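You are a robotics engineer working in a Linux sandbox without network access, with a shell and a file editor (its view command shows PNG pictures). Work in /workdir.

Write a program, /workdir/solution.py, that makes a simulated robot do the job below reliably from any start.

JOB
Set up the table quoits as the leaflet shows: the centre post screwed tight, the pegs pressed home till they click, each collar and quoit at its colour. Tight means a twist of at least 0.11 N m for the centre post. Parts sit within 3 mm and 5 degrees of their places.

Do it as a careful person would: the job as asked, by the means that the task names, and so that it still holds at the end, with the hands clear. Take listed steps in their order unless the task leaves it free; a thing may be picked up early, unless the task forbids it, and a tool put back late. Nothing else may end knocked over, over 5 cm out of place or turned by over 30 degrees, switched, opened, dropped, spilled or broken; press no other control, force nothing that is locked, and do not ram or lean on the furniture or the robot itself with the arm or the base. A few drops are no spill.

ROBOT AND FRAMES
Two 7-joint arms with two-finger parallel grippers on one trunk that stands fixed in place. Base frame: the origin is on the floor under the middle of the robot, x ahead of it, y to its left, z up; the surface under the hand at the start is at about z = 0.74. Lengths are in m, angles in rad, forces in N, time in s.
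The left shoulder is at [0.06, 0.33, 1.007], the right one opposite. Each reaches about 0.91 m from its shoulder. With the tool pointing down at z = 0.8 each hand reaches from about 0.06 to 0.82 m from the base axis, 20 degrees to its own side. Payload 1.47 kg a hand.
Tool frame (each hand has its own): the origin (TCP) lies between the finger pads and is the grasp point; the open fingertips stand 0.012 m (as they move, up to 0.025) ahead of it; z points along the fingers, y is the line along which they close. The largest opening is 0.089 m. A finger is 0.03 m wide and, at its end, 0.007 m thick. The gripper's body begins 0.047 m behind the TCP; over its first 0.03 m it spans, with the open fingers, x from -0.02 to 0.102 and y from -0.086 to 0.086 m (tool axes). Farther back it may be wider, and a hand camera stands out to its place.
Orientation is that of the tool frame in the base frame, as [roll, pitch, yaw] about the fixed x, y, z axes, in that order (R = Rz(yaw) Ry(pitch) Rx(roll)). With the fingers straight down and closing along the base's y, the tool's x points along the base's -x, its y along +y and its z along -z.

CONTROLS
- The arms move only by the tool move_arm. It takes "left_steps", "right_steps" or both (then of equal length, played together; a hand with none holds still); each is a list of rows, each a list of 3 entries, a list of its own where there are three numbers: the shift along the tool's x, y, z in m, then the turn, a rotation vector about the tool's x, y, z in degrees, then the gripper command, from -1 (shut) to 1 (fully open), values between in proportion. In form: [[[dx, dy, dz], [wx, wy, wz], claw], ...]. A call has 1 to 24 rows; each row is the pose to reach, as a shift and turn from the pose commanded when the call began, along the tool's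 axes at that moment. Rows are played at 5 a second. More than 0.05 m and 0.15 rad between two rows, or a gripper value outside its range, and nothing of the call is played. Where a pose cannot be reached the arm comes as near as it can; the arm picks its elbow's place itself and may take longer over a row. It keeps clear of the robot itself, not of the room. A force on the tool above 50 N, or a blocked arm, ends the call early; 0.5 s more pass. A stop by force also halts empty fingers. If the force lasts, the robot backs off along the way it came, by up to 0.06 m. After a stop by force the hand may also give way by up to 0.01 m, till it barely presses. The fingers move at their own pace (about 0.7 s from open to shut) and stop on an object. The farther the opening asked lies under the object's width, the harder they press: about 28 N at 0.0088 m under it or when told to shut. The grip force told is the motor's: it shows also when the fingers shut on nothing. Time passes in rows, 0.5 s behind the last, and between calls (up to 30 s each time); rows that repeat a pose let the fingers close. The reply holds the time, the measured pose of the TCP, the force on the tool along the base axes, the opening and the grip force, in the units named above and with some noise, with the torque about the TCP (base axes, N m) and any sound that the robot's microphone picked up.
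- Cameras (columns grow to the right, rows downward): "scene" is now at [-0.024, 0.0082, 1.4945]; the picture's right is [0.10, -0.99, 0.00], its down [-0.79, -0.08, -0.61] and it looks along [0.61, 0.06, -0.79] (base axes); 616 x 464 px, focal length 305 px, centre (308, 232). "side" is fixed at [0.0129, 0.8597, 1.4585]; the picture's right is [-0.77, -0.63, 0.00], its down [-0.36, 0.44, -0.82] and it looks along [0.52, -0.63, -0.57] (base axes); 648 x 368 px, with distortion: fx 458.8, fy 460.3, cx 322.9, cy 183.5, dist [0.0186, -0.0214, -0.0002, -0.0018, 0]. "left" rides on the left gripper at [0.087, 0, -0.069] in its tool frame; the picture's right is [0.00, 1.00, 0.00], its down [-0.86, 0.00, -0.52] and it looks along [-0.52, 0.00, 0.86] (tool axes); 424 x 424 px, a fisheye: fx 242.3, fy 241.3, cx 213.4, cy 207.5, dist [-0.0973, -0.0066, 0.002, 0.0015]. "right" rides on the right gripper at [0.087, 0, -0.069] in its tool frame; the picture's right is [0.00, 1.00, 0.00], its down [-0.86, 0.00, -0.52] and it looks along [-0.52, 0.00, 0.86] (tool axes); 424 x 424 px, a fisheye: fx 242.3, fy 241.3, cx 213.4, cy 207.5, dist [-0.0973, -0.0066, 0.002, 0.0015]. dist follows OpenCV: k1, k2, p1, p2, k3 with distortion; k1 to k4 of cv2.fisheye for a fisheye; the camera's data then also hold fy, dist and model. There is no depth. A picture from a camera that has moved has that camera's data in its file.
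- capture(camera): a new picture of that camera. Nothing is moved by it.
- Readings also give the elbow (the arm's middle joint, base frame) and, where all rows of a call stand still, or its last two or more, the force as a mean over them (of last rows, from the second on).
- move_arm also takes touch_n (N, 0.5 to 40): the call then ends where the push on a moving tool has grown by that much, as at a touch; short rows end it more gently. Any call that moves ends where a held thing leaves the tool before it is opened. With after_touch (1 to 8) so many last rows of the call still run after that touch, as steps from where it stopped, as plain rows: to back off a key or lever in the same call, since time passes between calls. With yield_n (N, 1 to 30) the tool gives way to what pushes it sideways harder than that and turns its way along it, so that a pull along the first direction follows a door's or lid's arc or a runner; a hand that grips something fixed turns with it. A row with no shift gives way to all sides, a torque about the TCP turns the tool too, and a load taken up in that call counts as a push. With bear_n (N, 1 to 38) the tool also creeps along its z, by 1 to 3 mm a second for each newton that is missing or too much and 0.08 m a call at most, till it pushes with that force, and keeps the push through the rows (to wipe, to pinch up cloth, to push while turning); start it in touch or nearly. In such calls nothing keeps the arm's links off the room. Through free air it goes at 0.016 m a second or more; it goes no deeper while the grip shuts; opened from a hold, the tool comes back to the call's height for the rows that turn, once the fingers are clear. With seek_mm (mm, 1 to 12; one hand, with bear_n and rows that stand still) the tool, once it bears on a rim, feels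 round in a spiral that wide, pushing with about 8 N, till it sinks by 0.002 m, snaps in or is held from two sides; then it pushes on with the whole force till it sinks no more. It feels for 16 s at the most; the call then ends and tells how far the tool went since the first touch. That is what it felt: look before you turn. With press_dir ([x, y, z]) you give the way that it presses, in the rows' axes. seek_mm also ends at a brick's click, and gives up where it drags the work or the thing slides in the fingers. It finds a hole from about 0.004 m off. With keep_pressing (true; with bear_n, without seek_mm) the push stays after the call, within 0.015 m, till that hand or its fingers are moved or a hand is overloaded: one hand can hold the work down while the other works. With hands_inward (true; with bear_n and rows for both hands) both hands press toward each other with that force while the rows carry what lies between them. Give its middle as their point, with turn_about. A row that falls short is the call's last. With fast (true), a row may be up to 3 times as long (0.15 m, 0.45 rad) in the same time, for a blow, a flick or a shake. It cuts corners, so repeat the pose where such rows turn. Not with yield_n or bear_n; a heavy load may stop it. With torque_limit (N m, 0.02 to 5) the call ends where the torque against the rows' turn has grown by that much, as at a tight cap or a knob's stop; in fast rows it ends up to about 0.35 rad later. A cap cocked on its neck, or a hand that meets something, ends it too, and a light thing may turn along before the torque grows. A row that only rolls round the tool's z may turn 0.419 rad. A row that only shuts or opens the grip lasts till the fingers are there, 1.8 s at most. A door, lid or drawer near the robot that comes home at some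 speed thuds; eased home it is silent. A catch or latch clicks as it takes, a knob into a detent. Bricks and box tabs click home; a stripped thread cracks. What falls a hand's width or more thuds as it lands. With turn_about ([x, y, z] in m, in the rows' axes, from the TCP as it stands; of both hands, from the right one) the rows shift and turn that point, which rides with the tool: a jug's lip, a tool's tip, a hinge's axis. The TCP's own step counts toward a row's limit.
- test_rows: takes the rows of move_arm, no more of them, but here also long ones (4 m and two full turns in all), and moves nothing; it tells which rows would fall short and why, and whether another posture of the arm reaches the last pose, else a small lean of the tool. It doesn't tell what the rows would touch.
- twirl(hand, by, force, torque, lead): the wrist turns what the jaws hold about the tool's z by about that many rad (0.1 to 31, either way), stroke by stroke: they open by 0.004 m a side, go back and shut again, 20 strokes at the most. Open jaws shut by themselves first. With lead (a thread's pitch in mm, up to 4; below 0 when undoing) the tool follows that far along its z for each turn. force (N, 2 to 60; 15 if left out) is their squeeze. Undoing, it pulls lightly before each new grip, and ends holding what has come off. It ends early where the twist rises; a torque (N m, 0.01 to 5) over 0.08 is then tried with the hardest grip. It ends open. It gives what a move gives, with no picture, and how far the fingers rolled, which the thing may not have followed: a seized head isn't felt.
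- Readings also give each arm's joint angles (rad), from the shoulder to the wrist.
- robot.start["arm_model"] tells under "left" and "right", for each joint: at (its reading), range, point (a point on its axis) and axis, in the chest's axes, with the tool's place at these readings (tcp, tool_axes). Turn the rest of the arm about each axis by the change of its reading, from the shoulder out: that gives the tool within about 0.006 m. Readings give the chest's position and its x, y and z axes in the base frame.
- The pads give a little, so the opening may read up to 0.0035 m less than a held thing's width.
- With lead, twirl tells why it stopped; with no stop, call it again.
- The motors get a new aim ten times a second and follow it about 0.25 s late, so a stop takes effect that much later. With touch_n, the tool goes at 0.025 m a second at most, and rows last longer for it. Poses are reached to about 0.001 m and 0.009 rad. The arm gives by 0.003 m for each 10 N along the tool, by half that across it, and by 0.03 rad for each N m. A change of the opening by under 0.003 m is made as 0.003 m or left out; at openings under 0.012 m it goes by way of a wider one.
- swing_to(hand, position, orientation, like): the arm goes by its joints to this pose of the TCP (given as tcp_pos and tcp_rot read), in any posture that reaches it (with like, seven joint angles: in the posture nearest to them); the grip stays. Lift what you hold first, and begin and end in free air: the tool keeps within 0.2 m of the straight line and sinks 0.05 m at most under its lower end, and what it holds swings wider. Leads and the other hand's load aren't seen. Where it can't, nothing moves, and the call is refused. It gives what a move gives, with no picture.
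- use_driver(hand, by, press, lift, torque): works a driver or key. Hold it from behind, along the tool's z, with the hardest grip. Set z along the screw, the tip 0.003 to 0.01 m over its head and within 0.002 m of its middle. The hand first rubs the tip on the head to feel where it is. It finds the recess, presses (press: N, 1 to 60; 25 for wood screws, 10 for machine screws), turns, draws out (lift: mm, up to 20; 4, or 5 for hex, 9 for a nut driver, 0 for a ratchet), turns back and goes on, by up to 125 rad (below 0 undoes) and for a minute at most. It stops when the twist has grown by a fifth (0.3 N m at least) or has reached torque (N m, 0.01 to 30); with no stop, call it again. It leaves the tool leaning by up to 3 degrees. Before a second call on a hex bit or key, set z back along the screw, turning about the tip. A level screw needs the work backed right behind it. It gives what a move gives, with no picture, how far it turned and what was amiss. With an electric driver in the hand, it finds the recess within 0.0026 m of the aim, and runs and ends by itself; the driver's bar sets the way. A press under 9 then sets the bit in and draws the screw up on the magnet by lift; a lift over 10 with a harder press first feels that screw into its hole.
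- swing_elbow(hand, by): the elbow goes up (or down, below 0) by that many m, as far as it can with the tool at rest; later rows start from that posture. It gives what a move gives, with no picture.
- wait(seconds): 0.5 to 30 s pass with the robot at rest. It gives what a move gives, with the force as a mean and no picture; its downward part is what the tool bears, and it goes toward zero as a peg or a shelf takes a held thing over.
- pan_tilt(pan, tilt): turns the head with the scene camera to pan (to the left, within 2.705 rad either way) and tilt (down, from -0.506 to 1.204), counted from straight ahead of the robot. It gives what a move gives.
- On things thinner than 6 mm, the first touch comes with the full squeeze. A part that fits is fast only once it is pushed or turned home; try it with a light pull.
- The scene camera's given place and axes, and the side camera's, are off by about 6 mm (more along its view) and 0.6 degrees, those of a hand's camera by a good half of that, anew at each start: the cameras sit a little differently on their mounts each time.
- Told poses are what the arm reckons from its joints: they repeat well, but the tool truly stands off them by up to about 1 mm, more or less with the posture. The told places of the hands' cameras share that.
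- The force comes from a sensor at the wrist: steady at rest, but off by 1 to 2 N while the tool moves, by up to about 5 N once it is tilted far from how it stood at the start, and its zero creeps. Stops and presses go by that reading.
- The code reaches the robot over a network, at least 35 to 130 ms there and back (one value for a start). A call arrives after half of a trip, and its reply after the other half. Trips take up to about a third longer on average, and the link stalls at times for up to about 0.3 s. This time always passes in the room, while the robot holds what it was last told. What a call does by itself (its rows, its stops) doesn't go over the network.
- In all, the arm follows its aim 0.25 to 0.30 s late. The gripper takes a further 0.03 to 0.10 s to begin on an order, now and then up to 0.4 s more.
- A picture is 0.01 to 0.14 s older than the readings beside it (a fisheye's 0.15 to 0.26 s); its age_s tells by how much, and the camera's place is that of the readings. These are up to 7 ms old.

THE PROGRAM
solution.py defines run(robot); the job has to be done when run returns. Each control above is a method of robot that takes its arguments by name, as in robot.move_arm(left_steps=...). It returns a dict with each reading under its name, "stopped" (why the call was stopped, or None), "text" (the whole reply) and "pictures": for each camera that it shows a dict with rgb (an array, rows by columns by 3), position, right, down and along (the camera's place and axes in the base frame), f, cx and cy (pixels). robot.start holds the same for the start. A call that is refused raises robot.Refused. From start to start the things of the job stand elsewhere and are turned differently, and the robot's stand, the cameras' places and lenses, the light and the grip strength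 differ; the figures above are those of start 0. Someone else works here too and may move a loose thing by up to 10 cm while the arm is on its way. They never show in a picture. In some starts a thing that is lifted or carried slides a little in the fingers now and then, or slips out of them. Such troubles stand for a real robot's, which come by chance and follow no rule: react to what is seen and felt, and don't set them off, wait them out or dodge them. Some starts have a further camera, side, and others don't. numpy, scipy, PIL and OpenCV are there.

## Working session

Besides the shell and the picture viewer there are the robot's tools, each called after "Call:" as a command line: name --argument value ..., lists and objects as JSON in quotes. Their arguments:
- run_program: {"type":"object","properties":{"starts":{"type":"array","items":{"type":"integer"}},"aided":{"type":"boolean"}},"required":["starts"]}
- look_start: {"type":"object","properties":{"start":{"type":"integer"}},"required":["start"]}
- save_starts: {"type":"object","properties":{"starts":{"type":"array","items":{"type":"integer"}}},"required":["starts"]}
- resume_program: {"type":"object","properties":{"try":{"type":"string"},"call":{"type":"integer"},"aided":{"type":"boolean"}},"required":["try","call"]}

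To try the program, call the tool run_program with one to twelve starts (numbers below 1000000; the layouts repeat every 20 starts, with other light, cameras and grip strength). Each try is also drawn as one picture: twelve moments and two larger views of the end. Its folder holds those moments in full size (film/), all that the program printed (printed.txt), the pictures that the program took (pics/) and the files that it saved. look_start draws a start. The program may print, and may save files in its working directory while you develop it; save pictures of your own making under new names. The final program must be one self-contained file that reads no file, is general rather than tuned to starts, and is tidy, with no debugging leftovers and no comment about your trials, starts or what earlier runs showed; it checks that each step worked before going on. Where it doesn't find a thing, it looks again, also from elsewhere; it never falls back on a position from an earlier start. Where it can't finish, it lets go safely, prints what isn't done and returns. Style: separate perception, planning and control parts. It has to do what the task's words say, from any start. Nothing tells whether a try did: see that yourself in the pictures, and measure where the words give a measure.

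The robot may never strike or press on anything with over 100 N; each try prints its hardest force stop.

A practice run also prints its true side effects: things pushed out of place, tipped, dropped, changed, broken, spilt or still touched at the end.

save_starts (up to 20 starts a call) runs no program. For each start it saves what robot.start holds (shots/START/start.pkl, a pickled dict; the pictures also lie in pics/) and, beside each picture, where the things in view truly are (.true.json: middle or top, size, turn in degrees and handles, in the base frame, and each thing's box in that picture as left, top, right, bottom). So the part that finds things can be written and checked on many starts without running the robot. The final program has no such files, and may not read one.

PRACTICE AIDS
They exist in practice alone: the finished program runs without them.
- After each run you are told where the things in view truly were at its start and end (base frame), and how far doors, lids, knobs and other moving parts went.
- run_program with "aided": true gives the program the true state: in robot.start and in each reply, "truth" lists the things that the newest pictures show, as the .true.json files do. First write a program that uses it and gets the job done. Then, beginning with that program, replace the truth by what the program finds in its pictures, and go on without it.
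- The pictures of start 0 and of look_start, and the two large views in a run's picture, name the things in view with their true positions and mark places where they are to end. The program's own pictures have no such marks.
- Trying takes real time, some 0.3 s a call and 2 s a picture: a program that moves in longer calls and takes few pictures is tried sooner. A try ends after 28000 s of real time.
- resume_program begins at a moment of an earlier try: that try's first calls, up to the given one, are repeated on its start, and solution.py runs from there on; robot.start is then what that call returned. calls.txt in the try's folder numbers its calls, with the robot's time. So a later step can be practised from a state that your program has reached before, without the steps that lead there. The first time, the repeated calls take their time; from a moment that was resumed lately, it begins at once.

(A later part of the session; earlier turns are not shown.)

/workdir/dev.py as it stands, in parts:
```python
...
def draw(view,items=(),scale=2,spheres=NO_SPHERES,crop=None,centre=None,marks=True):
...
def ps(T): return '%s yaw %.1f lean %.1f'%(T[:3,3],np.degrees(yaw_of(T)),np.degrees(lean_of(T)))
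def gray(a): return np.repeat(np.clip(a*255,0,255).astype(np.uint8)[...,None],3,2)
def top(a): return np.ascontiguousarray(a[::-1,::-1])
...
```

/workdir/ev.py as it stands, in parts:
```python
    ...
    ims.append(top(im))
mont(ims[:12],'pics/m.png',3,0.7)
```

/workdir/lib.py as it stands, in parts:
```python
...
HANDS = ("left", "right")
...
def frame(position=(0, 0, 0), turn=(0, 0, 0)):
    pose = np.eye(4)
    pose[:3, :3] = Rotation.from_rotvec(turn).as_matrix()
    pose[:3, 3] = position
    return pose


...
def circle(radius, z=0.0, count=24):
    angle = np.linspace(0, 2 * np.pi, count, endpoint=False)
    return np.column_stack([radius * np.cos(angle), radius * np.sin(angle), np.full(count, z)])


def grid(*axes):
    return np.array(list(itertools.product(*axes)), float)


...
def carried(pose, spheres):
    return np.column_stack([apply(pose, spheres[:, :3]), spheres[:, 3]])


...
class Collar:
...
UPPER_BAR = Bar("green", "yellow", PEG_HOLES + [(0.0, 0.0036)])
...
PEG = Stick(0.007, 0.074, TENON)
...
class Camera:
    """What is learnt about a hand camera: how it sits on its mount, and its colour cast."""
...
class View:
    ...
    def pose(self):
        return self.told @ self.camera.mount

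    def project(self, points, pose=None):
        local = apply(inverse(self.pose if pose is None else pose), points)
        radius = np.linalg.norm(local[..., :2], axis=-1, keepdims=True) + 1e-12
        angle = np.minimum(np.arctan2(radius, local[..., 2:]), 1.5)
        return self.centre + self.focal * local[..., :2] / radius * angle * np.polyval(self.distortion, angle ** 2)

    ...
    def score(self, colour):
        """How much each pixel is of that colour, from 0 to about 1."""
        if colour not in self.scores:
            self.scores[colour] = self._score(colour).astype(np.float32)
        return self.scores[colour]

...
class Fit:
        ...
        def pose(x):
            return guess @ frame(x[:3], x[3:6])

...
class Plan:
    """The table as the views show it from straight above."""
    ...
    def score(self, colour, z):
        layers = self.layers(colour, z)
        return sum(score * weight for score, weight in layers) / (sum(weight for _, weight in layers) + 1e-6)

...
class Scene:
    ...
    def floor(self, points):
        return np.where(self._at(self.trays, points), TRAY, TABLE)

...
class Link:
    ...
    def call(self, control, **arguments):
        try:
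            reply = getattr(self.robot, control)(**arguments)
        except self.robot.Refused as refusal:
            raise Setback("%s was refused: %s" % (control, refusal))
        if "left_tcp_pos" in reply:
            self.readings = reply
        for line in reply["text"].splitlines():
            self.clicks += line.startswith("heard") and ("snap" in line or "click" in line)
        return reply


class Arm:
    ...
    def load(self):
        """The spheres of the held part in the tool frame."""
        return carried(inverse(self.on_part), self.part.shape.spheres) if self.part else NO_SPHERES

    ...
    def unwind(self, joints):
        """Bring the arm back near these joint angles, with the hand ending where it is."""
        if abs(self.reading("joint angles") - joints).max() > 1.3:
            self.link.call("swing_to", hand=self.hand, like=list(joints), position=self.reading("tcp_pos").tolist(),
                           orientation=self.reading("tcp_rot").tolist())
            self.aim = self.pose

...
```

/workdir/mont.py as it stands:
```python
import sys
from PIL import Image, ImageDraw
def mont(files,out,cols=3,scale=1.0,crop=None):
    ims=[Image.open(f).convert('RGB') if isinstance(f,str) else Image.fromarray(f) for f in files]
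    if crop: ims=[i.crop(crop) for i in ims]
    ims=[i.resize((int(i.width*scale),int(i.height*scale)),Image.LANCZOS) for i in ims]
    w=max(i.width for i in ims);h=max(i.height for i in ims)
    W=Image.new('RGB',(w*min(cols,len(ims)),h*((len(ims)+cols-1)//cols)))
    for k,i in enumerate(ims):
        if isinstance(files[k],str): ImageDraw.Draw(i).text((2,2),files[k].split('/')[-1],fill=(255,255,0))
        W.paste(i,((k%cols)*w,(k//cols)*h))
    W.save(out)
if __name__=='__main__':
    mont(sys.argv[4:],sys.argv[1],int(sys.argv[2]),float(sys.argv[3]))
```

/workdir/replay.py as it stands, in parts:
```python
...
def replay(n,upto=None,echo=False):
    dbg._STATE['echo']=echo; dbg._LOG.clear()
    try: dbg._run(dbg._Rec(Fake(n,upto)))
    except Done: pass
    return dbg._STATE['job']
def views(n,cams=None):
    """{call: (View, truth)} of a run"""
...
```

```bash
cd /workdir; for s in 32 33 34 35; do echo == $s; grep "SLIDE\|SETBACK\|PRESS_HOME\|RELAY\|out of reach\|limit" runs/020_start$s/trace.txt | grep -v torque_limit | cut -c1-200; done; grep -A14 "FETCH yellow quoit" runs/020_start32/trace.txt | cut -c1-230
```

```text
== 32
400 t699      . r  [0.529, 0.0819, 0.8816] F [-0.5, 0.4, 0.3] Tz 0.0 w 0.0588 ['right hand out of reach, approached as far as the arm can: row 18 (row 18: joint 1 at its end (1 is at the sho']
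402 t700      . r  [0.5291, 0.0816, 0.8814] F [-0.5, 0.1, 0.3] Tz 0.0 w 0.0588 ['right hand out of reach, approached as far as the arm can: row 1 (row 1: joint 1 at its end (1 is at the shoul']
402 t700 SETBACK the right arm fell short by 0.083 m
405 t708      . r  [0.5869, 0.0931, 0.9237] F [-0.9, 0.4, 0.2] Tz -0.03 w 0.0588 ['right hand out of reach, approached as far as the arm can: row 4 (row 4: joint 1 at its end (1 is at the shoul']
406 t709      . r  [0.5861, 0.0927, 0.9239] F [-0.6, 0.5, 0.1] Tz -0.02 w 0.0588 ['right hand out of reach, approached as far as the arm can: row 1 (row 1: joint 1 at its end (1 is at the shoul']
406 t709 SETBACK the right arm fell short by 0.114 m
409 t716      . r  [0.5888, 0.0917, 0.9255] F [-0.4, 0.5, 0.2] Tz -0.02 w 0.0588 ['right hand out of reach, approached as far as the arm can: row 4 (row 4: joint 1 at its end (1 is at the shoul']
410 t717      . r  [0.5877, 0.0923, 0.9244] F [-0.3, 0.0, 0.2] Tz -0.01 w 0.0588 ['right hand out of reach, approached as far as the arm can: row 1 (row 1: joint 1 at its end (1 is at the shoul']
410 t717 SETBACK the right arm fell short by 0.115 m
413 t724      . r  [0.5868, 0.0929, 0.9248] F [-0.5, 0.8, 0.1] Tz -0.02 w 0.0588 ['right hand out of reach, approached as far as the arm can: row 4 (row 4: joint 1 at its end (1 is at the shoul']
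414 t725      . r  [0.5856, 0.0935, 0.9244] F [-0.3, 0.3, -0.1] Tz -0.02 w 0.0588 ['right hand out of reach, approached as far as the arm can: row 1 (row 1: joint 1 at its end (1 is at the shoul']
414 t725 SETBACK the right arm fell short by 0.114 m
== 33
49 t124 SETBACK the upper bar is not where it was
344 t613 SETBACK the left hand cannot take the yellow collar
== 34
41 t94 RELAY upper bar
54 t135   SLIDE upper bar [-0.4  0.6 -0.7  2.2] F [0.0, 0.0, -0.9]
55 t139   SLIDE upper bar [-0.5  0.8  0.2  4.8] F [-0.1, 0.1, -1.1]
56 t142   SLIDE upper bar [-0.7  0.1 -1.5 -0. ] F [0.1, 0.4, 0.5]
232 t441   SLIDE peg for green [-0.  -0.1  0.4  0.7] F [-4.0, -0.9, 10.1]
301 t535 RELAY blue collar
301 t535 SETBACK no hand can take the blue collar
330 t627   SLIDE upper bar [-0.7  0.5  6.6  4.8] F [-0.2, -0.1, -2.4]
== 35
85 t190   SLIDE centre post [-0.1 -1.  -1.3 -0.5] F [-1.8, 3.7, 8.8]
204 t392   SLIDE peg for green [ 0.5 -1.   2.6 -0.4] F [0.2, -0.4, -0.3]
207 t411   SLIDE peg for green [ 1.2 -1.1  2.3  2.7] F [-1.1, 2.1, 7.1]
227 t436 SETBACK the peg for yellow left the fingers
388 t675 FETCH yellow quoit
388 t675   transfer yellow quoit ('right', array([ 0.602, -0.2  ,  0.77 ,  0.175, -0.   , -0.   ]), 0.071, np.float64(0.0)) dt 0.1
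391 t684   track yellow quoit True [ 0.602  -0.2001  0.7535] y0.0 l0.0 m0.99/360 3 | err [0.  0.9 0.5] y-83.0 T0
391 t684   transfer yellow quoit ('right', array([ 0.602, -0.2  ,  0.77 ,  0.175, -0.   ,  0.   ]), 0.071, np.float64(0.0)) dt 0.1
392 t685      . r  [0.6028, -0.2006, 0.8764] F [-0.8, 0.5, -0.2] Tz -0.01 w 0.0708 
394 t687   track yellow quoit True [ 0.6017 -0.2001  0.7535] y0.0 l0.0 m0.96/360 3 | err [-0.3  0.9  0.5] y-83.0 T0
396 t691      . r {'touch_n': 4} [0.6022, -0.1999, 0.7701] F [-0.3, 0.7, 0.2] Tz 0.0 w 0.0708 
397 t693      . r  [0.6022, -0.1999, 0.7704] F [-0.5, 0.6, 0.1] Tz 0.0 w 0.0588 
398 t694   INHAND yellow quoit [ 0.3 -0.7 -0.2 -0.1] F [-0.5, 0.5, 0.1]
399 t694   held yellow quoit [ 0.4 -0.6 -0.2] r-0.2 m0.85/111 | [ 0.4 -0.6 -0.2] r-0.3 m0.86/112 true [ 0.3 -0.7 -0.2 -0.1] at [ 0.6  -0.2   0.79  0.17 -0.   -0.  ]
400 t699      . r  [0.529, 0.0819, 0.8816] F [-0.5, 0.4, 0.3] Tz 0.0 w 0.0588 ['right hand out of reach, approached as far as the arm can: row 18 (row 18: joint 1 at its end (1 is at the sho']
401 t700      . r  [0.5291, 0.0816, 0.8814] F [-0.5, 0.1, 0.2] Tz 0.0 w 0.0588 
402 t700      . r  [0.5291, 0.0816, 0.8814] F [-0.5, 0.1, 0.3] Tz 0.0 w 0.0588 ['right hand out of reach, approached as far as the arm can: row 1 (row 1: joint 1 at its end (1 is at the shoul']
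402 t700 SETBACK the right arm fell short by 0.083 m
402 t700 LOOK_FOR_CROSS
```

```bash
cd /workdir; cat > /tmp/a.py <<'E'
import sys; sys.path.insert(0,'/workdir')
from dev import *
s,log=pickle.load(open('runs/020_start32/log.pkl','rb'))
for h in HANDS:
    M=s['arm_model'][h]
    print(h, {k:v for k,v in M.items() if k!='joints'} if isinstance(M,dict) else '')
    for j in (M['joints'] if 'joints' in M else M): print('  ',j)
for i in (369,371,380,381,398,400,402,405,406):
    n,k,r=log[i-1]
    if 'right_tcp_pos' in r: print(i,r['right_tcp_pos'],r['right_tcp_rot'],r['right_joint angles'],r['right_elbow'])
print([l for l in log[399][2]['text'].split('\n') if 'reach' in l])
E
python3 /tmp/a.py | cut -c1-600
```

```text
left {'at': [1.41232, -0.77423, -0.79011, 2.16334, -0.52238, 1.58022, -2.35916], 'range': [[-3.05433, 3.05433], [-2.02458, 2.05949], [-3.05433, 3.05433], [-0.05236, 3.15905], [-3.05433, 3.05433], [-1.65806, 3.10669], [-3.05433, 3.05433]], 'point': [[0.06, 0.33, 0.0], [0.06, 0.33, 0.0], [0.0277, 0.5323, 0.2095], [0.0687, 0.5121, 0.2353], [0.3383, 0.2984, 0.3056], [0.3383, 0.2984, 0.3056], [0.3924, 0.2451, 0.2086]], 'axis': [[0.0, 0.0, -1.0], [0.9875, 0.1578, 0.0], [0.1103, -0.6904, -0.7149], [0.6148, 0.6126, -0.4967], [-0.7094, 0.7048, -0.0089], [0.7048, 0.7094, 0.0025], [-0.0014, -0.0021, 1.0]
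   at
   range
   point
   axis
   slides
   tcp
   tool_axes
right {'at': [0.42778, -0.00541, 0.06946, 1.75912, 0.00035, 1.38841, -2.64313], 'range': [[-3.05433, 3.05433], [-2.02458, 2.05949], [-3.05433, 3.05433], [-0.05236, 3.15905], [-3.05433, 3.05433], [-1.65806, 3.10669], [-3.05433, 3.05433]], 'point': [[0.06, -0.33, 0.0], [0.06, -0.33, 0.0], [0.0585, -0.3307, 0.293], [0.1047, -0.3056, 0.2933], [0.4131, -0.1383, 0.3072], [0.4131, -0.1383, 0.3072], [0.4799, -0.102, 0.2102]], 'axis': [[0.0, 0.0, 1.0], [-0.4148, 0.9099, 0.0], [-0.005, -0.0023, 1.0], [-0.4769, 0.8789, -0.0004], [0.8643, 0.4689, -0.1819], [-0.4769, 0.879, 0.0], [-0.0004, -0.0002, -1.0]],
   at
   range
   point
   axis
   slides
   tcp
   tool_axes
371 [0.3596, -0.528, 0.9999] [-3.139, 0.0, -0.004] [0.672, -0.819, -0.951, 2.288, -0.641, 1.44, 0.007] [-0.0649, -0.4841, 1.23]
380 [0.3596, -0.528, 0.9999] [-3.139, 0.0, -0.004] [0.672, -0.819, -0.951, 2.288, -0.641, 1.44, 0.007] [-0.0649, -0.4841, 1.23]
381 [0.3596, -0.528, 0.9999] [-3.139, 0.0, -0.004] [0.672, -0.819, -0.951, 2.288, -0.641, 1.44, 0.007] [-0.0649, -0.4841, 1.23]
398 [0.6023, -0.1996, 0.7907] [3.14, -0.002, 0.173] [2.608, -0.764, -2.239, 1.826, -0.747, 0.93, 0.538] [0.2761, -0.41, 1.196]
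400 [0.529, 0.0819, 0.8816] [-3.142, -0.005, 0.703] [3.06, -1.276, -1.587, 1.375, -1.283, 1.607, 0.593] [0.3439, -0.3011, 1.0912]
402 [0.5291, 0.0816, 0.8814] [-3.142, -0.005, 0.703] [3.06, -1.274, -1.588, 1.377, -1.281, 1.606, 0.593] [0.3442, -0.3009, 1.0919]
405 [0.5869, 0.0931, 0.9237] [3.131, -0.196, 0.69] [3.056, -1.248, -1.567, 1.304, -1.37, 1.496, 0.543] [0.3411, -0.3022, 1.1001]
406 [0.5861, 0.0927, 0.9239] [3.129, -0.197, 0.689] [3.053, -1.246, -1.567, 1.309, -1.37, 1.494, 0.546] [0.3411, -0.303, 1.1]
['right hand out of reach, approached as far as the arm can: row 18 (row 18: joint 1 at its end (1 is at the shoulder); short by 0.021 m and 0.035 rad)']
```

```bash
cd /workdir; cat > /tmp/a.py <<'E'
import sys; sys.path.insert(0,'/workdir')
from dev import *
import matplotlib; matplotlib.use('Agg'); import matplotlib.pyplot as plt
fig,ax=plt.subplots(4,2,figsize=(15,9))
for a,st in zip(ax,(32,33,34,35)):
    s,log=pickle.load(open('runs/020_start%d/log.pkl'%st,'rb'))
    for b,h in zip(a,HANDS):
        I=[i for i,(n,k,r) in enumerate(log) if not isinstance(r,str) and 'left_tcp_pos' in r]
        Q=np.array([log[i][2][h+'_joint angles'] for i in I])
        for j in (0,1,2,4,5): b.plot(I,Q[:,j],label='q%d'%(j+1),lw=1)
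        for i in I:
            if log[i][0]=='swing_to' and log[i][1]['hand']==h: b.axvline(i,c='k',lw=.5)
        b.set_ylim(-3.2,3.2); b.grid()
ax[0,0].legend(ncol=5); plt.tight_layout(); plt.savefig('pics/m.png',dpi=75)
E
python3 /tmp/a.py
```

```text
Traceback (most recent call last):
  File "/tmp/a.py", line 3, in <module>
    import matplotlib; matplotlib.use('Agg'); import matplotlib.pyplot as plt
    ^^^^^^^^^^^^^^^^^
ModuleNotFoundError: No module named 'matplotlib'
```

View /workdir/pics/m.png

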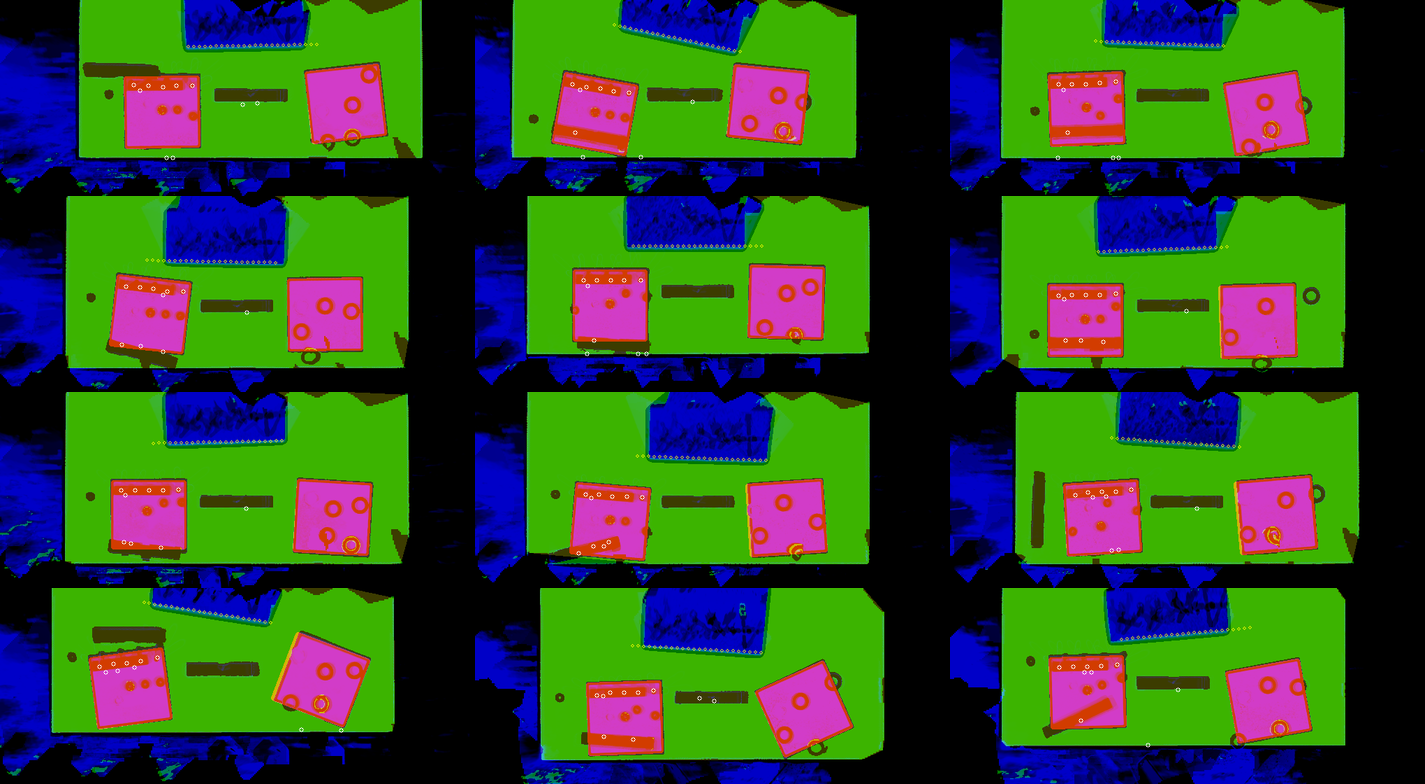

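```bash
cd /workdir; cat > /tmp/q.py <<'E'
import sys,pickle,numpy as np
for f in sys.argv[1:]:
    s,log=pickle.load(open(f+'/log.pkl','rb'))
    for h in ('left','right'):
        out=[]; last=None
        for i,(n,k,r) in enumerate(log,1):
            if isinstance(r,str) or 'left_tcp_pos' not in r: continue
            q=np.array(r[h+'_joint angles'])
            if n in('swing_to','swing_elbow') and k['hand']==h: out.append('S')
            if last is None or abs(q[2]-last)>0.35: out.append('%d:(%.1f %.1f %.1f)'%(i,*q[:3])); last=q[2]
        print(f[-7:],h[0],' '.join(out))
E
python3 /tmp/q.py runs/020_start3[2-5]; awk '$1>=290' runs/020_start34/trace.txt | grep -v "  \. \|found" | cut -c1-170 | awk 'NR<8 || /seated|cross|SETB|FETCH/' | head -30;  awk '$1>=226' runs/020_start35/trace.txt | grep "peg\|post" | cut -c1-200 | head -20
```

```text
start32 l 1:(0.4 -0.6 -0.7) 10:(1.4 -0.7 -1.9) 16:(0.9 -0.1 -0.2) 26:(0.2 0.4 0.3) 53:(-0.3 0.4 0.7) 88:(0.1 0.4 0.3) 94:(-0.5 0.8 1.1) 97:(0.1 0.5 0.3) 101:(-0.5 0.9 1.1) 104:(0.1 0.5 0.3) 108:(-0.5 0.8 1.1) 111:(0.0 0.5 0.3) 115:(-0.6 0.9 1.1) 119:(0.1 0.5 0.3) 123:(-0.6 0.9 1.1) 126:(0.1 0.5 0.3) 133:(-0.3 0.7 0.7) 265:(-0.9 0.8 0.4) 269:(-0.4 0.5 0.8) 276:(-0.6 0.2 0.4) 304:(-0.4 0.2 0.8) 318:(-0.6 0.4 0.5) 347:(0.1 0.6 0.8) 389:(-1.0 -0.4 0.4)
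start32 r 1:(0.4 -0.0 0.1) 5:(-0.1 0.0 -0.3) 7:(0.2 0.2 0.5) 9:(-0.0 -0.5 -0.5) 32:(0.7 1.0 0.1) 38:(0.8 1.0 -0.3) 42:(0.7 -0.8 -1.0) 390:(2.5 -0.6 -2.1) 400:(3.1 -1.3 -1.6) 415:(1.4 -1.5 -0.9)
start33 l 1:(-0.2 -0.4 -0.3) 16:(0.1 -0.1 0.5) 26:(0.2 1.0 0.9) 30:(-2.5 0.7 2.3) S 32:(-0.6 -0.4 -0.0) 45:(-0.5 -0.1 0.7) 51:(-0.6 -0.4 -0.0) 63:(-0.5 -0.2 1.1) 108:(-2.2 1.1 2.1) S 109:(-0.6 -0.4 -0.0) 215:(-0.3 0.4 0.4) 248:(0.1 0.5 -0.1) 258:(0.5 0.5 0.3) 345:(-0.2 -0.4 -0.3) 358:(0.1 -0.1 0.5)
start33 r 1:(1.4 -0.5 -0.9) 5:(1.3 -0.5 -1.6) 7:(0.9 0.2 -0.3) 9:(0.7 -0.8 -0.9) 33:(2.9 -0.9 -2.0) 43:(2.0 0.4 -2.7) S 44:(-0.6 -0.4 -0.0) 54:(0.0 0.2 0.7) 56:(-0.2 -0.4 -0.3) 110:(0.4 0.6 0.1) 118:(1.0 0.8 -0.7) 121:(0.4 0.6 0.1) 126:(1.0 0.8 -0.7) 130:(0.4 0.6 0.1) 135:(1.0 0.8 -0.8) 138:(0.4 0.6 0.1) 143:(1.1 0.8 -0.8) 146:(0.4 0.6 0.1) 151:(1.1 0.8 -0.8) 155:(0.4 0.6 0.1) 163:(0.8 0.7 -0.3) 179:(0.4 -0.6 -0.8) 346:(1.3 -0.7 -1.5) 348:(1.2 0.2 -0.5) 350:(0.8 -0.9 -1.0) S 351:(-0.6 -0.4 -0.0)
start34 l 1:(0.1 -0.5 -0.5) 16:(0.4 -0.1 0.2) 26:(-0.0 0.7 0.7) 97:(0.2 0.6 0.3) 103:(-0.3 1.0 1.1) 106:(0.2 0.7 0.3) 111:(-0.3 1.0 1.1) 115:(0.2 0.7 0.3) 120:(-0.3 1.0 1.1) 124:(0.2 0.7 0.3) 128:(-0.3 1.0 1.1) 131:(0.2 0.6 0.3) 136:(-0.3 1.0 1.1) 140:(0.2 0.7 0.3) 147:(-0.1 0.8 0.7) 163:(0.2 0.7 0.3) 188:(-0.6 0.5 0.8) 215:(-0.4 0.4 0.4) 309:(-0.6 0.3 -0.0) 315:(-0.8 -0.3 1.3) 317:(-1.4 -0.3 2.0) 319:(-2.0 -0.8 2.5)
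start34 r 1:(1.4 -0.5 -0.8) 5:(1.3 -0.5 -1.6) 7:(0.9 0.2 -0.3) 9:(0.7 -0.8 -1.0) 32:(0.8 0.8 -0.2) 38:(1.0 0.9 -0.7) S 43:(-0.6 -0.4 -0.0) 306:(0.0 0.2 0.7) 308:(-0.2 -0.4 -0.3)
start35 l 1:(-0.4 -0.4 -0.1) 16:(-0.1 -0.1 0.7) 26:(-0.1 1.0 1.2) 30:(-2.4 0.9 2.2) S 32:(-0.6 -0.4 -0.0) 97:(0.1 0.8 0.7) 101:(0.6 0.7 -0.1) 106:(0.1 0.8 0.7) 110:(0.6 0.7 -0.1) 116:(0.0 0.9 0.7) 120:(0.6 0.7 -0.1) 125:(0.0 0.8 0.7) 129:(0.6 0.7 -0.1) 134:(0.0 0.9 0.8) 138:(0.6 0.7 -0.1) 145:(0.3 0.8 0.3) 189:(0.1 0.4 -0.0) 235:(-0.3 0.3 -0.4) 241:(0.0 -0.1 0.6)
start35 r 1:(1.1 -0.6 -0.4) 5:(0.5 0.0 -0.8) 7:(0.6 0.2 0.1) 9:(0.4 -0.6 -0.8) 35:(0.8 0.5 -0.5) 39:(1.1 0.9 -1.0) 43:(2.0 0.5 -2.7) S 44:(-0.6 -0.4 -0.0) 232:(0.1 0.2 0.7) 234:(-0.2 -0.4 -0.3)
301 t535   cross True [0.6037 0.053  0.75  ] y-0.9 l0.0 m0.78/321 | err [ 0.7 -0.  -0. ] y-91.0 T0
301 t535   seated peg for red True 1 [-0.5  0.1  1.9] l1.0 m0.82/103 | err [-0.5  0.1  1.9] y-124.0 T1
301 t535   transfer blue collar None dt 0.2
301 t535 RELAY blue collar
301 t535   transfer blue collar ('left', array([ 0.44 ,  0.   ,  0.765, -0.698,  0.   , -0.   ]), 0.041, np.float64(0.17)) dt 0.2
301 t535   transfer blue collar None dt 0.2
301 t535   transfer blue collar ('left', array([ 0.5  , -0.04 ,  0.765, -0.698,  0.   , -0.   ]), 0.041, np.float64(0.0)) dt 0.2
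301 t535 SETBACK no hand can take the blue collar
318 t600   cross True [0.6042 0.0524 0.75  ] y-0.9 l0.0 m0.79/285 | err [ 1.2 -0.6 -0. ] y-91.0 T0
318 t600   seated upper bar False 3 [-0.4 -1.5 -1.3] l9.0 m0.72/452 | err [ 0.8 -2.  -1.3] y-1.0 T0
318 t600 FETCH upper bar
226 t434   held peg for yellow [0.8 0.1 1.1] r-0.1 m0.85/34 | [1.3 0.  0.7] r-0.7 m0.87/31 true [ 1.8  0.3  2.  -0.4] at [0.64 0.36 0.83 0.88 0.01 0.  ]
227 t436 SETBACK the peg for yellow left the fingers
228 t437 SURVEY peg for yellow
244 t469   found peg for yellow [0.643  0.363  0.7886] y0.0 l0.2
244 t469   found peg for red [0.6433 0.4132 0.7886] y0.0 l0.2
244 t469   transfer peg for yellow ('left', array([0.643, 0.363, 0.811, 0.873, 0.002, 0.002]), 0.026, np.float64(0.03)) dt 0.1
244 t469 FETCH peg for yellow
244 t469   transfer peg for yellow ('left', array([0.643, 0.363, 0.811, 0.873, 0.002, 0.002]), 0.026, np.float64(0.03)) dt 0.1
246 t480   track peg for yellow True [0.6432 0.3625 0.7893] y0.0 l0.5 m0.84/274 3 | err [-0.8 -1.5  1.3] y-86.0 T0
246 t480   transfer peg for yellow ('left', array([0.643, 0.362, 0.811, 0.873, 0.007, 0.006]), 0.026, np.float64(0.03)) dt 0.1
249 t484   track peg for yellow True [0.6429 0.3624 0.7891] y0.0 l0.6 m0.86/274 3 | err [-1.1 -1.6  1.1] y-86.0 T0
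253 t490   INHAND peg for yellow [2.7 0.3 1.1 0.1] F [0.3, -0.2, -0.5]
254 t490   held peg for yellow [1.1 0.1 1. ] r0.1 m0.67/36 | [0.9 0.1 1.3] r0.3 m0.65/37 true [2.7 0.3 1.1 0.1] at [0.64 0.36 0.83 0.87 0.01 0.01]
257 t496   held peg for yellow [1.1 0.3 1.3] r0.0 m0.66/38 | [0.9 0.4 1.6] r0.2 m0.67/39 true [2.7 0.3 1.1 0.1] at [ 0.51  0.01  0.92 -0.64  0.   -0.  ]
```

```bash
cd /workdir; grep "found blue collar\|found yellow collar" runs/020_start3[34]/trace.txt | cut -c1-150; grep -B6 "SETBACK" runs/020_start33/trace.txt | cut -c1-200; cat > /tmp/a.py <<'E'
import sys; sys.path.insert(0,'/workdir')
from dev import *
j=replay('020_34',301); S=j.scene; p=S.collars[0]
print(ps(p.pose), S.floor(carried(p.pose,p.shape.spheres)))
V=views('020_33',{h:replay('020_33',45).arms[h].camera for h in HANDS[:1]}|{'right':Camera()})
j=replay('020_33',47); S=j.scene
ks=[k for k in V if 44<k<50]; print(ks)
im=np.dstack([S.trays*200,S.bare*120,S.bare*0]).astype(np.uint8)
j=replay('020_34',301); S=j.scene
im=np.dstack([S.trays*200,S.bare*120,S.bare*0]).astype(np.uint8)
cv2.circle(im,tuple(int(x) for x in ((p.pose[:2,3]-Plan.corner)/Plan.cell)[::-1]),6,(255,255,255),1)
j=replay('020_33',47); S=j.scene
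a=draw(V[ks[-1]],[(UPPER_BAR,S.upper.pose)],scale=1.5)
out=np.zeros((636,636+680,3),np.uint8); out[:,:636]=a; out[:280,636:]=top(im); Image.fromarray(out).save('pics/m.png')
E
python3 /tmp/a.py
```

```text
runs/020_start33/trace.txt:42 t96   found blue collar [0.608  0.4847 0.7465] y-0.0 l0.0
runs/020_start33/trace.txt:42 t96   found yellow collar [0.5936 0.1504 0.7545] y-0.1 l0.0
runs/020_start33/trace.txt:66 t159   found blue collar [0.6079 0.4847 0.7465] y0.0 l0.0
runs/020_start33/trace.txt:66 t159   found yellow collar [0.5936 0.1501 0.7545] y-0.1 l0.0
runs/020_start33/trace.txt:361 t649   found yellow collar [0.5923 0.1503 0.7545] y-0.1 l0.0
runs/020_start34/trace.txt:41 t94   found blue collar [0.5071 0.5839 0.7463] y0.0 l0.7
runs/020_start34/trace.txt:41 t94   found yellow collar [0.4768 0.2444 0.7545] y0.2 l0.0
runs/020_start34/trace.txt:318 t600   found blue collar [0.5074 0.584  0.7461] y-0.0 l0.6
runs/020_start34/trace.txt:318 t600   found yellow collar [0.4769 0.2445 0.7545] y0.0 l0.0
42 t96   transfer upper bar ('left', array([ 0.473,  0.25 ,  0.773,  1.712, -0.   ,  0.   ]), 0.048, np.float64(1.5)) dt 0.1
44 t116      . swing right [-0.571, -0.396, -0.016, 2.334, -0.002, 1.204, -0.579] 
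46 t120   track upper bar True [0.4669 0.2906 0.758 ] y98.1 l0.0 m0.98/550 3 | err [-0.1  0.6  0. ] y98.0 T0
46 t120   transfer upper bar ('left', array([0.473, 0.25 , 0.773, 1.712, 0.   , 0.   ]), 0.048, np.float64(1.5)) dt 0.1
47 t122      . l  [0.4731, 0.2504, 0.8793] F [0.1, -0.2, -0.3] Tz 0.0 w 0.0487 
49 t124   track upper bar False [0.4669 0.2906 0.758 ] y98.1 l0.0 m0.20/104 3 | -
49 t124 SETBACK the upper bar is not where it was
--
342 t610   seated green collar True 1 [-0.2 -0.6  0. ] l0.0 m0.87/55 | err [-1.2 -0.5  0.5] y-35.0 T0
342 t610   transfer yellow collar ('left', array([ 0.594,  0.15 ,  0.773, -0.35 ,  0.   , -0.   ]), 0.041, np.float64(0.0)) dt 0.1
342 t610 FETCH yellow collar
342 t610   transfer yellow collar ('left', array([ 0.594,  0.15 ,  0.773, -0.35 ,  0.   , -0.   ]), 0.041, np.float64(0.0)) dt 0.1
344 t613   track yellow collar True [0.588  0.1519 0.7485] y1.6 l19.7 m0.83/238 1 | err [-5.   1.9 -5.5] y-76.0 T0
344 t613   transfer yellow collar None dt 0.4
344 t613 SETBACK the left hand cannot take the yellow collar
Setback while trying to put on the blue collar: no hand can take the blue collar.
[0.5071 0.5839 0.7463] yaw 0.0 lean 0.7 [0.748 0.748 0.748 0.748 0.748 0.748 0.748 0.748 0.748 0.748 0.748 0.748 0.748 0.748 0.748 0.748 0.748 0.748 0.748 0.748 0.748 0.748 0.748 0.748]
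[46, 49]
Setback while trying to put on the blue collar: no hand can take the blue collar.
```

View /workdir/pics/m.png

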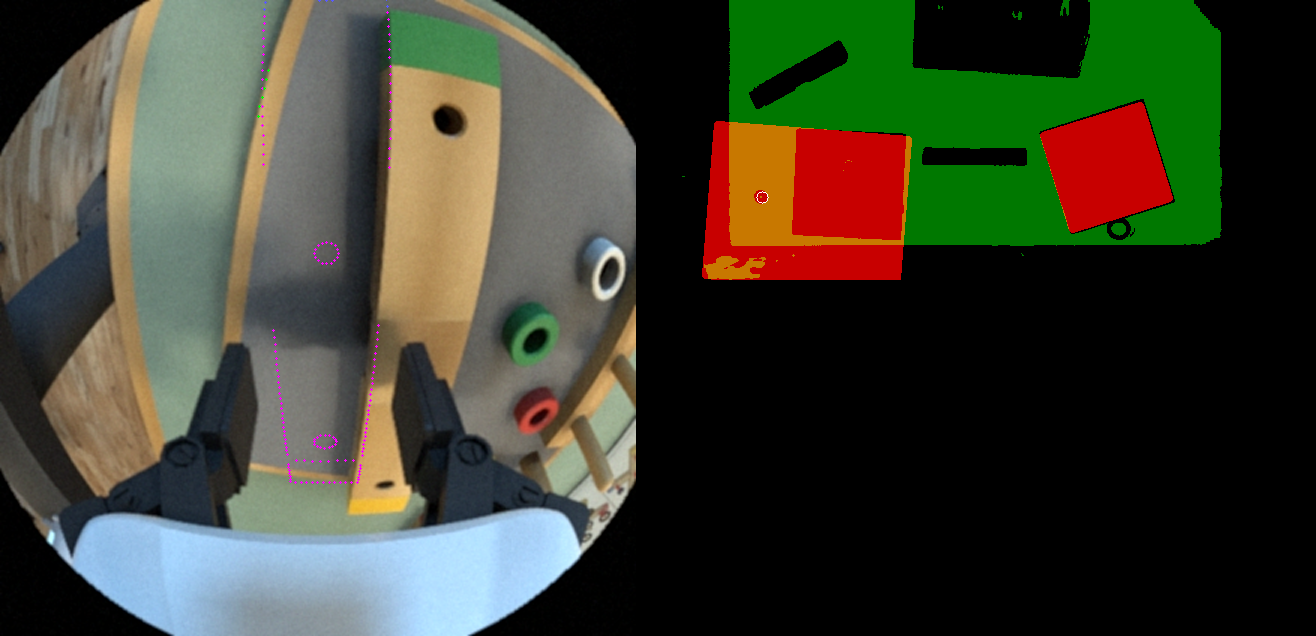

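```bash
cd /workdir; cat > /tmp/a.py <<'E'
import sys; sys.path.insert(0,'/workdir')
from dev import *
j=replay('020_33',45); V=views('020_33',{h:j.arms[h].camera for h in HANDS})
ims=[]
def show(v,shape,pose,c):
    ims.append(draw(v,[(shape,pose)],scale=4,crop=38,marks=False)); ims.append(draw(v,[(shape,pose)],scale=4,crop=38))
    s=cv2.resize(gray(v.score(c)),None,fx=4,fy=4,interpolation=cv2.INTER_CUBIC); p=(np.clip(v.project(pose[:3,3]),38,386)*4).astype(int); ims.append(s[p[1]-152:p[1]+152,p[0]-152:p[0]+152])
show(V[344],Collar('yellow'),frame((.5936,.1503,.7545)),'yellow')
j=replay('020_35',45); V=views('020_35',{h:j.arms[h].camera for h in HANDS})
ims.append(draw(V[249],[(PEG,frame((.644,.364,.788)))],scale=2,crop=76))
ims.append(draw(V[254],[(PEG,V[254].tool@frame((0.002,0,0.011),(np.pi,0,0)))],scale=2,crop=76,marks=False))
ims.append(draw(V[257],[(PEG,V[257].tool@frame((0.002,0,0.011),(np.pi,0,0)))],scale=2,crop=76,marks=False))
ims.append(draw(V[257],[(PEG,V[257].tool@frame((0.002,0,0.011),(np.pi,0,0)))],scale=2,crop=76))
ims.append(draw(V[246],[(PEG,frame((.644,.364,.788)))],scale=2,crop=76))
mont(ims,'pics/m.png',4,1.0)
E
python3 /tmp/a.py
```

```text
(no output)
```

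View /workdir/pics/m.png

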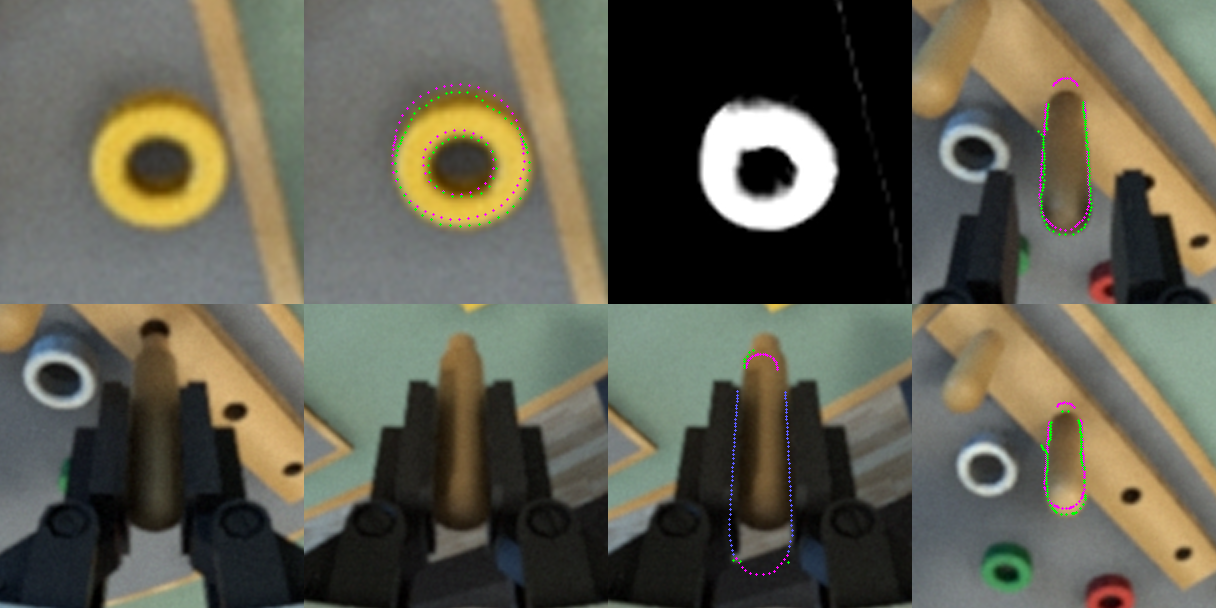

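```bash
cd /workdir; for s in 32 34; do echo == $s; grep "held \|seek_mm\|seated.* 1 \[" runs/020_start$s/trace.txt | sed 's/ at \[.*//; s/{.*}.*touch:/SEEK/; s/stopped in.*//; s/^[0-9]* t[0-9]* *//' | grep -v "seated.*\(post\|bar\|collar\)" | cut -c1-140; done; cat > /tmp/a.py <<'E'
import sys; sys.path.insert(0,'/workdir')
from dev import *
V=views('020_33'); v=V[344]; p=v.project(np.array((.5936,.1503,.7545))).astype(int)
print(np.round(v.hsv[p[1]-24:p[1]-8,p[0]+1].T,2)); print(np.round(v.hsv[p[1]-20,p[0]+22:p[0]+36].T,2))
E
python3 /tmp/a.py
```

```text
== 32
held upper bar [-0.3  0.7 -0.3] r0.2 m0.96/120 | [-0.3  0.7 -0.3] r0.2 m0.96/120 true [-0.8  0.6 -0.2 -0.1]
held upper bar [-1.4 -0.1 -0. ] r0.2 m0.88/121 | [-1.5 -0.1  0. ] r0.2 m0.89/121 true [-0.8  0.6 -0.2 -0.1]
held upper bar [-1.4  0.1 -0.6] r0.3 m0.97/108 | [-1.5  0.1 -0.5] r0.4 m0.98/108 true [-0.8  0.6 -0.2 -0.1]
held centre post [ 0.  -0.1  0.5] r-0.2 m0.96/73 | [ 0.3 -0.1  0.3] r-0.5 m0.96/73 true [ 0.9  0.5  0.1 -0.5]
held centre post [-0.3  0.   0.2] r-0.2 m0.96/73 | [-0.4  0.   0.2] r-0.3 m0.96/73 true [ 0.9  0.5  0.1 -0.5]
held centre post [-0.4 -0.1  0.2] r-0.3 m0.86/72 | [-0.1 -0.1 -0.1] r-0.7 m0.86/72 true [ 0.9  0.5  0.1 -0.5]
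held peg for blue [ 0.8 -0.1  0.4] r0.1 m0.81/36 | [ 1.7 -0.1 -0.4] r-0.4 m0.80/35 true []
held peg for blue [-0.   0.1  0.2] r-0.0 m0.79/39 | [-0.7  0.1  0.7] r0.5 m0.78/40 true []
held peg for blue [ 0.1  0.1 -0.1] r0.1 m0.82/38 | [-0.5  0.  -1.6] r3.0 m0.80/40 true []
seated peg for blue True 1 [-1.1  0.2  1.9] l0.2 m0.87/103 | -
held peg for green [ 0.8 -0.1 -0.2] r0.4 m0.77/35 | [ 0.3 -0.1 -0.2] r1.6 m0.82/39 true [-0.2  0.6  1.9 -0.1]
held peg for green [-0.   0.1  0.5] r-0.1 m0.84/37 | [-0.6  0.1  1. ] r0.3 m0.84/37 true [-0.2  0.6  1.9 -0.1]
held peg for green [0.2 0.1 0.6] r-0.0 m0.82/38 | [-0.9  0.  -0.2] r2.9 m0.75/36 true [-0.2  0.6  1.9 -0.1]
seated peg for green True 1 [-1.2  0.9  1.3] l0.4 m1.00/102 | err [-0.8  1.8  1.3] y178.0 T0
held peg for yellow [1.  0.  0.5] r0.3 m0.84/37 | [ 0.4 -0.   1.1] r1.0 m0.86/37 true [ 0.8  0.8  1.6 -0.1]
held peg for yellow [0.3 0.1 0.2] r0.1 m0.81/37 | [-0.2  0.1  0.5] r0.5 m0.84/37 true [ 0.8  0.8  1.6 -0.1]
held peg for yellow [0.6 0.1 0.2] r0.2 m0.70/37 | [0.2 0.1 0.5] r0.7 m0.70/37 true [ 0.8  0.8  1.6 -0.1]
seated peg for yellow True 1 [-1.3 -0.2  0.7] l1.0 m0.95/103 | err [-2.1  1.4  0.7] y-160.0 T0
held peg for red [ 1.  -0.1  0.6] r0.1 m0.83/36 | [ 2.2 -0.  -0.4] r-0.9 m0.80/35 true [ 1.   0.7  1.7 -0.4]
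held peg for red [0.3 0.2 0.5] r-0.0 m0.87/38 | [0.  0.1 0.8] r0.2 m0.85/39 true [ 1.   0.7  1.7 -0.4]
held peg for red [ 0.6 -0.1  0.5] r0.0 m0.76/34 | [ 1.1 -0.1  0.1] r-0.3 m0.74/35 true [ 1.   0.7  1.7 -0.4]
seated peg for red True 1 [-0.3  0.5  2.4] l1.3 m0.77/103 | err [-1.4  1.   2.4] y-123.0 T0
held blue collar [ 0.1 -0.2 -1.1] r-0.2 m0.69/59 | [ 0.8 -0.2 -1.9] r-0.4 m0.63/59 true [ 0.1  0.5  0.3 -0.1]
held blue collar [-0.3 -0.  -1.2] r-0.2 m0.78/58 | [ 0.1 -0.  -1.6] r-0.8 m0.79/58 true [ 0.1  0.5  0.3 -0.1]
held green collar [ 0.  -0.1 -0.7] r-0.2 m0.91/57 | [ 0.  -0.1 -0.7] r-1.2 m0.91/58 true [-1.   1.3 -0.5 -0.1]
held green collar [-1.2  0.2 -0.7] r-0.1 m0.88/58 | [-1.9  0.2 -0.1] r-1.9 m0.88/58 true [-1.   1.3 -0.5 -0.1]
held yellow collar [ 0.4 -0.2 -1.1] r-0.3 m0.95/59 | [ 0.8 -0.1 -1.6] r-1.3 m0.92/59 true [ 0.3  0.9 -0.2 -0.1]
held yellow collar [-0.4  0.1 -1.4] r-0.2 m0.69/58 | [-0.2  0.1 -1.7] r-0.9 m0.66/58 true [ 0.3  0.9 -0.2 -0.1]
held red collar [ 0.8 -0.1 -1.1] r-0.3 m0.79/57 | [ 1.7 -0.1 -2.2] r-0.4 m0.74/57 true [ 0.8  0.1 -0.5 -0.1]
held red collar [ 0.2 -0.1 -1. ] r-0.3 m0.82/57 | [ 0.3 -0.1 -1.1] r-1.8 m0.82/57 true [ 0.8  0.1 -0.5 -0.1]
held white collar [-0.2 -0.2 -0.2] r0.1 m0.43/56 | [ 2.  -0.1 -3.8] r-3.5 m0.43/56 true [ 0.1  0.1  0.2 -0.4]
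held white collar [-0.5 -0.1 -0.3] r0.1 m0.38/56 | [-0.5 -0.1 -0.6] r-0.4 m0.38/56 true [ 0.1  0.1  0.2 -0.4]
held blue quoit [-0.3 -0.  -0.6] r-0.0 m0.95/112 | [-0.3 -0.  -0.6] r0.0 m0.95/112 true [ 1.7  0.3  0.2 -0.1]
held blue quoit [-0.1 -0.4 -0.7] r-0.1 m0.95/110 | [-0.  -0.4 -0.8] r-0.0 m0.95/110 true [ 1.7  0.3  0.2 -0.1]
held blue quoit [-0.  -0.2 -0.6] r0.0 m0.67/112 | [ 0.1 -0.2 -0.8] r0.2 m0.68/112 true [ 1.7  0.3  0.2 -0.1]
seated blue quoit True 1 [0.1 0.4 0. ] l0.0 m0.75/102 | err [-0.4  1.5 -0.5] y65.0 T0
held green quoit [ 0.  -0.1 -0.5] r0.1 m0.95/109 | [ 0.2 -0.1 -0.7] r0.3 m0.95/109 true [ 1.2  0.5  0.5 -0.1]
held green quoit [-0.3  0.1 -0.7] r0.0 m0.94/109 | [-0.3  0.1 -0.7] r0.0 m0.95/109 true [ 1.2  0.5  0.5 -0.1]
held green quoit [-0.3 -0.1 -0.7] r0.2 m0.67/109 | [-0.  -0.1 -1. ] r0.6 m0.70/109 true [ 1.2  0.5  0.5 -0.1]
seated green quoit True 1 [ 0.2 -0.2  0. ] l0.0 m0.81/103 | err [-0.6  1.8  0.5] y-157.0 T0
held yellow quoit [ 0.4 -0.6 -0.2] r-0.2 m0.85/111 | [ 0.4 -0.6 -0.2] r-0.3 m0.86/112 true [ 0.3 -0.7 -0.2 -0.1]
== 34
held upper bar [-0.5 -0.2  0.3] r0.0 m0.90/120 | [-0.5 -0.2  0.3] r0.0 m0.90/120 true [-0.3  0.9 -0.2 -5.8]
held upper bar [-0.7 -0.4  0.2] r0.1 m0.75/105 | [-0.8 -0.4  0.3] r0.1 m0.75/105 true [-1.   0.1 -0.2 -0.1]
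held upper bar [-0.9  0.2  0.3] r-0.0 m0.88/104 | [-1.   0.2  0.3] r-0.0 m0.88/104 true [-1.   0.1 -0.2 -0.1]
held upper bar [-0.9  0.5  0.4] r0.1 m0.98/105 | [-0.9  0.5  0.5] r0.1 m0.98/105 true [-1.   0.1 -0.2 -0.1]
held centre post [-0.6  0.1  0.7] r-0.3 m0.90/71 | [-1.8  0.   1.9] r0.4 m0.93/71 true [-1.3  0.3 -0.1  0.9]
held centre post [-0.   0.1  0.7] r-0.2 m0.94/71 | [-1.   0.   1.6] r0.4 m0.96/71 true [-1.3  0.3 -0.1  0.9]
held centre post [-0.1 -0.1  0.8] r-0.2 m0.92/71 | [-0.7 -0.1  1.3] r0.1 m0.92/72 true [-1.3  0.3 -0.1  0.9]
held peg for blue [0.9 0.1 0.7] r0.2 m0.82/34 | [-0.4  0.1  2. ] r1.3 m0.89/36 true []
held peg for blue [0.3 0.1 1. ] r-0.3 m0.86/35 | [0.6 0.1 0.9] r-0.8 m0.79/33 true []
held peg for blue [0.7 0.2 0.4] r0.1 m0.70/37 | [-0.1  0.2 -1.7] r3.8 m0.66/41 true []
seated peg for blue True 1 [-0.5 -0.1  1.5] l1.1 m0.69/103 | -
held peg for green [0.9 0.2 1.2] r-0.1 m0.78/37 | [1.6 0.2 0.7] r-0.7 m0.78/36 true [ 0.  -0.2  2.1 -0.4]
held peg for green [1.  0.2 1.3] r-0.1 m0.83/36 | [1.1 0.2 1.5] r-0.3 m0.75/36 true [ 0.  -0.2  2.1 -0.4]
held peg for green [1.1 0.1 1.3] r0.0 m0.75/36 | [0.3 0.2 2.1] r0.6 m0.74/35 true [ 0.  -0.2  2.1 -0.4]
. l SEEK [-0.0003, 0.0024, -0.0053]']
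seated peg for green True 1 [-0.7  0.   1.4] l1.2 m0.98/103 | err [-0.2 -0.   1.4] y-161.0 T0
held peg for yellow [0.7 0.1 0.1] r0.3 m0.89/36 | [-0.1  0.1  0.9] r1.2 m0.89/36 true [ 0.   0.3  0.8 -0.2]
held peg for yellow [0.6 0.2 1.1] r-0.1 m0.89/37 | [0.  0.1 1.8] r0.1 m0.79/38 true [ 0.   0.3  0.8 -0.2]
held peg for yellow [ 0.9  0.2 -0.1] r0.5 m0.75/36 | [-0.7  0.2  1.2] r2.5 m0.78/40 true [ 0.   0.3  0.8 -0.2]
seated peg for yellow True 1 [-0.8  0.1  1.9] l1.0 m0.98/102 | err [ 0.5 -0.5  0.9] y-175.0 T0
held peg for red [0.9 0.3 1.1] r0.0 m0.89/37 | [-0.2  0.2  2.2] r0.8 m0.82/38 true [ 0.3  0.4  1.4 -0.3]
held peg for red [0.9 0.2 1.1] r0.0 m0.81/36 | [0.3 0.1 1.8] r0.5 m0.73/37 true [ 0.3  0.4  1.4 -0.3]
held peg for red [0.9 0.1 0.9] r0.0 m0.66/35 | [1.6 0.1 0.3] r-0.5 m0.69/32 true [ 0.3  0.4  1.4 -0.3]
seated peg for red True 1 [-0.5  0.1  1.9] l1.0 m0.82/103 | err [-0.5  0.1  1.9] y-124.0 T1
held upper bar [-0.1  0.2  4.3] r-2.0 m0.34/118 | [-0.3 -0.1  4.1] r-4.1 m0.39/100 true [-0.5 -0.2  5.4 -2.1]
held upper bar [ 0.  -0.1  0.3] r0.1 m0.03/117 | [-0.7 -0.1  5.8] r-6.0 m0.31/102 true [-0.7  0.5  6.6  4.8]
[[55.34 54.34 42.18 39.53 39.7  40.71 41.89 42.7  43.77 44.83 45.73 46.4  46.44 46.29 46.16 46.01]
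 [ 0.04  0.06  0.14  0.29  0.47  0.66  0.79  0.81  0.77  0.73  0.7   0.68  0.68  0.67  0.66  0.66]
 [ 0.7   0.69  0.71  0.74  0.79  0.83  0.88  1.01  1.19  1.37  1.49  1.54  1.54  1.51  1.39  1.15]]
[[ 36.1   36.27  36.59  37.29  40.12  48.54  69.88  97.2  113.14 112.75 111.58 115.35 117.6  115.13]
 [  0.45   0.44   0.43   0.41   0.38   0.3    0.21   0.17   0.15   0.15   0.15   0.14   0.13   0.14]
 [  1.2    1.22   1.22   1.16   1.02   0.87   0.79   0.81   0.83   0.85   0.85   0.86   0.87   0.87]]
```

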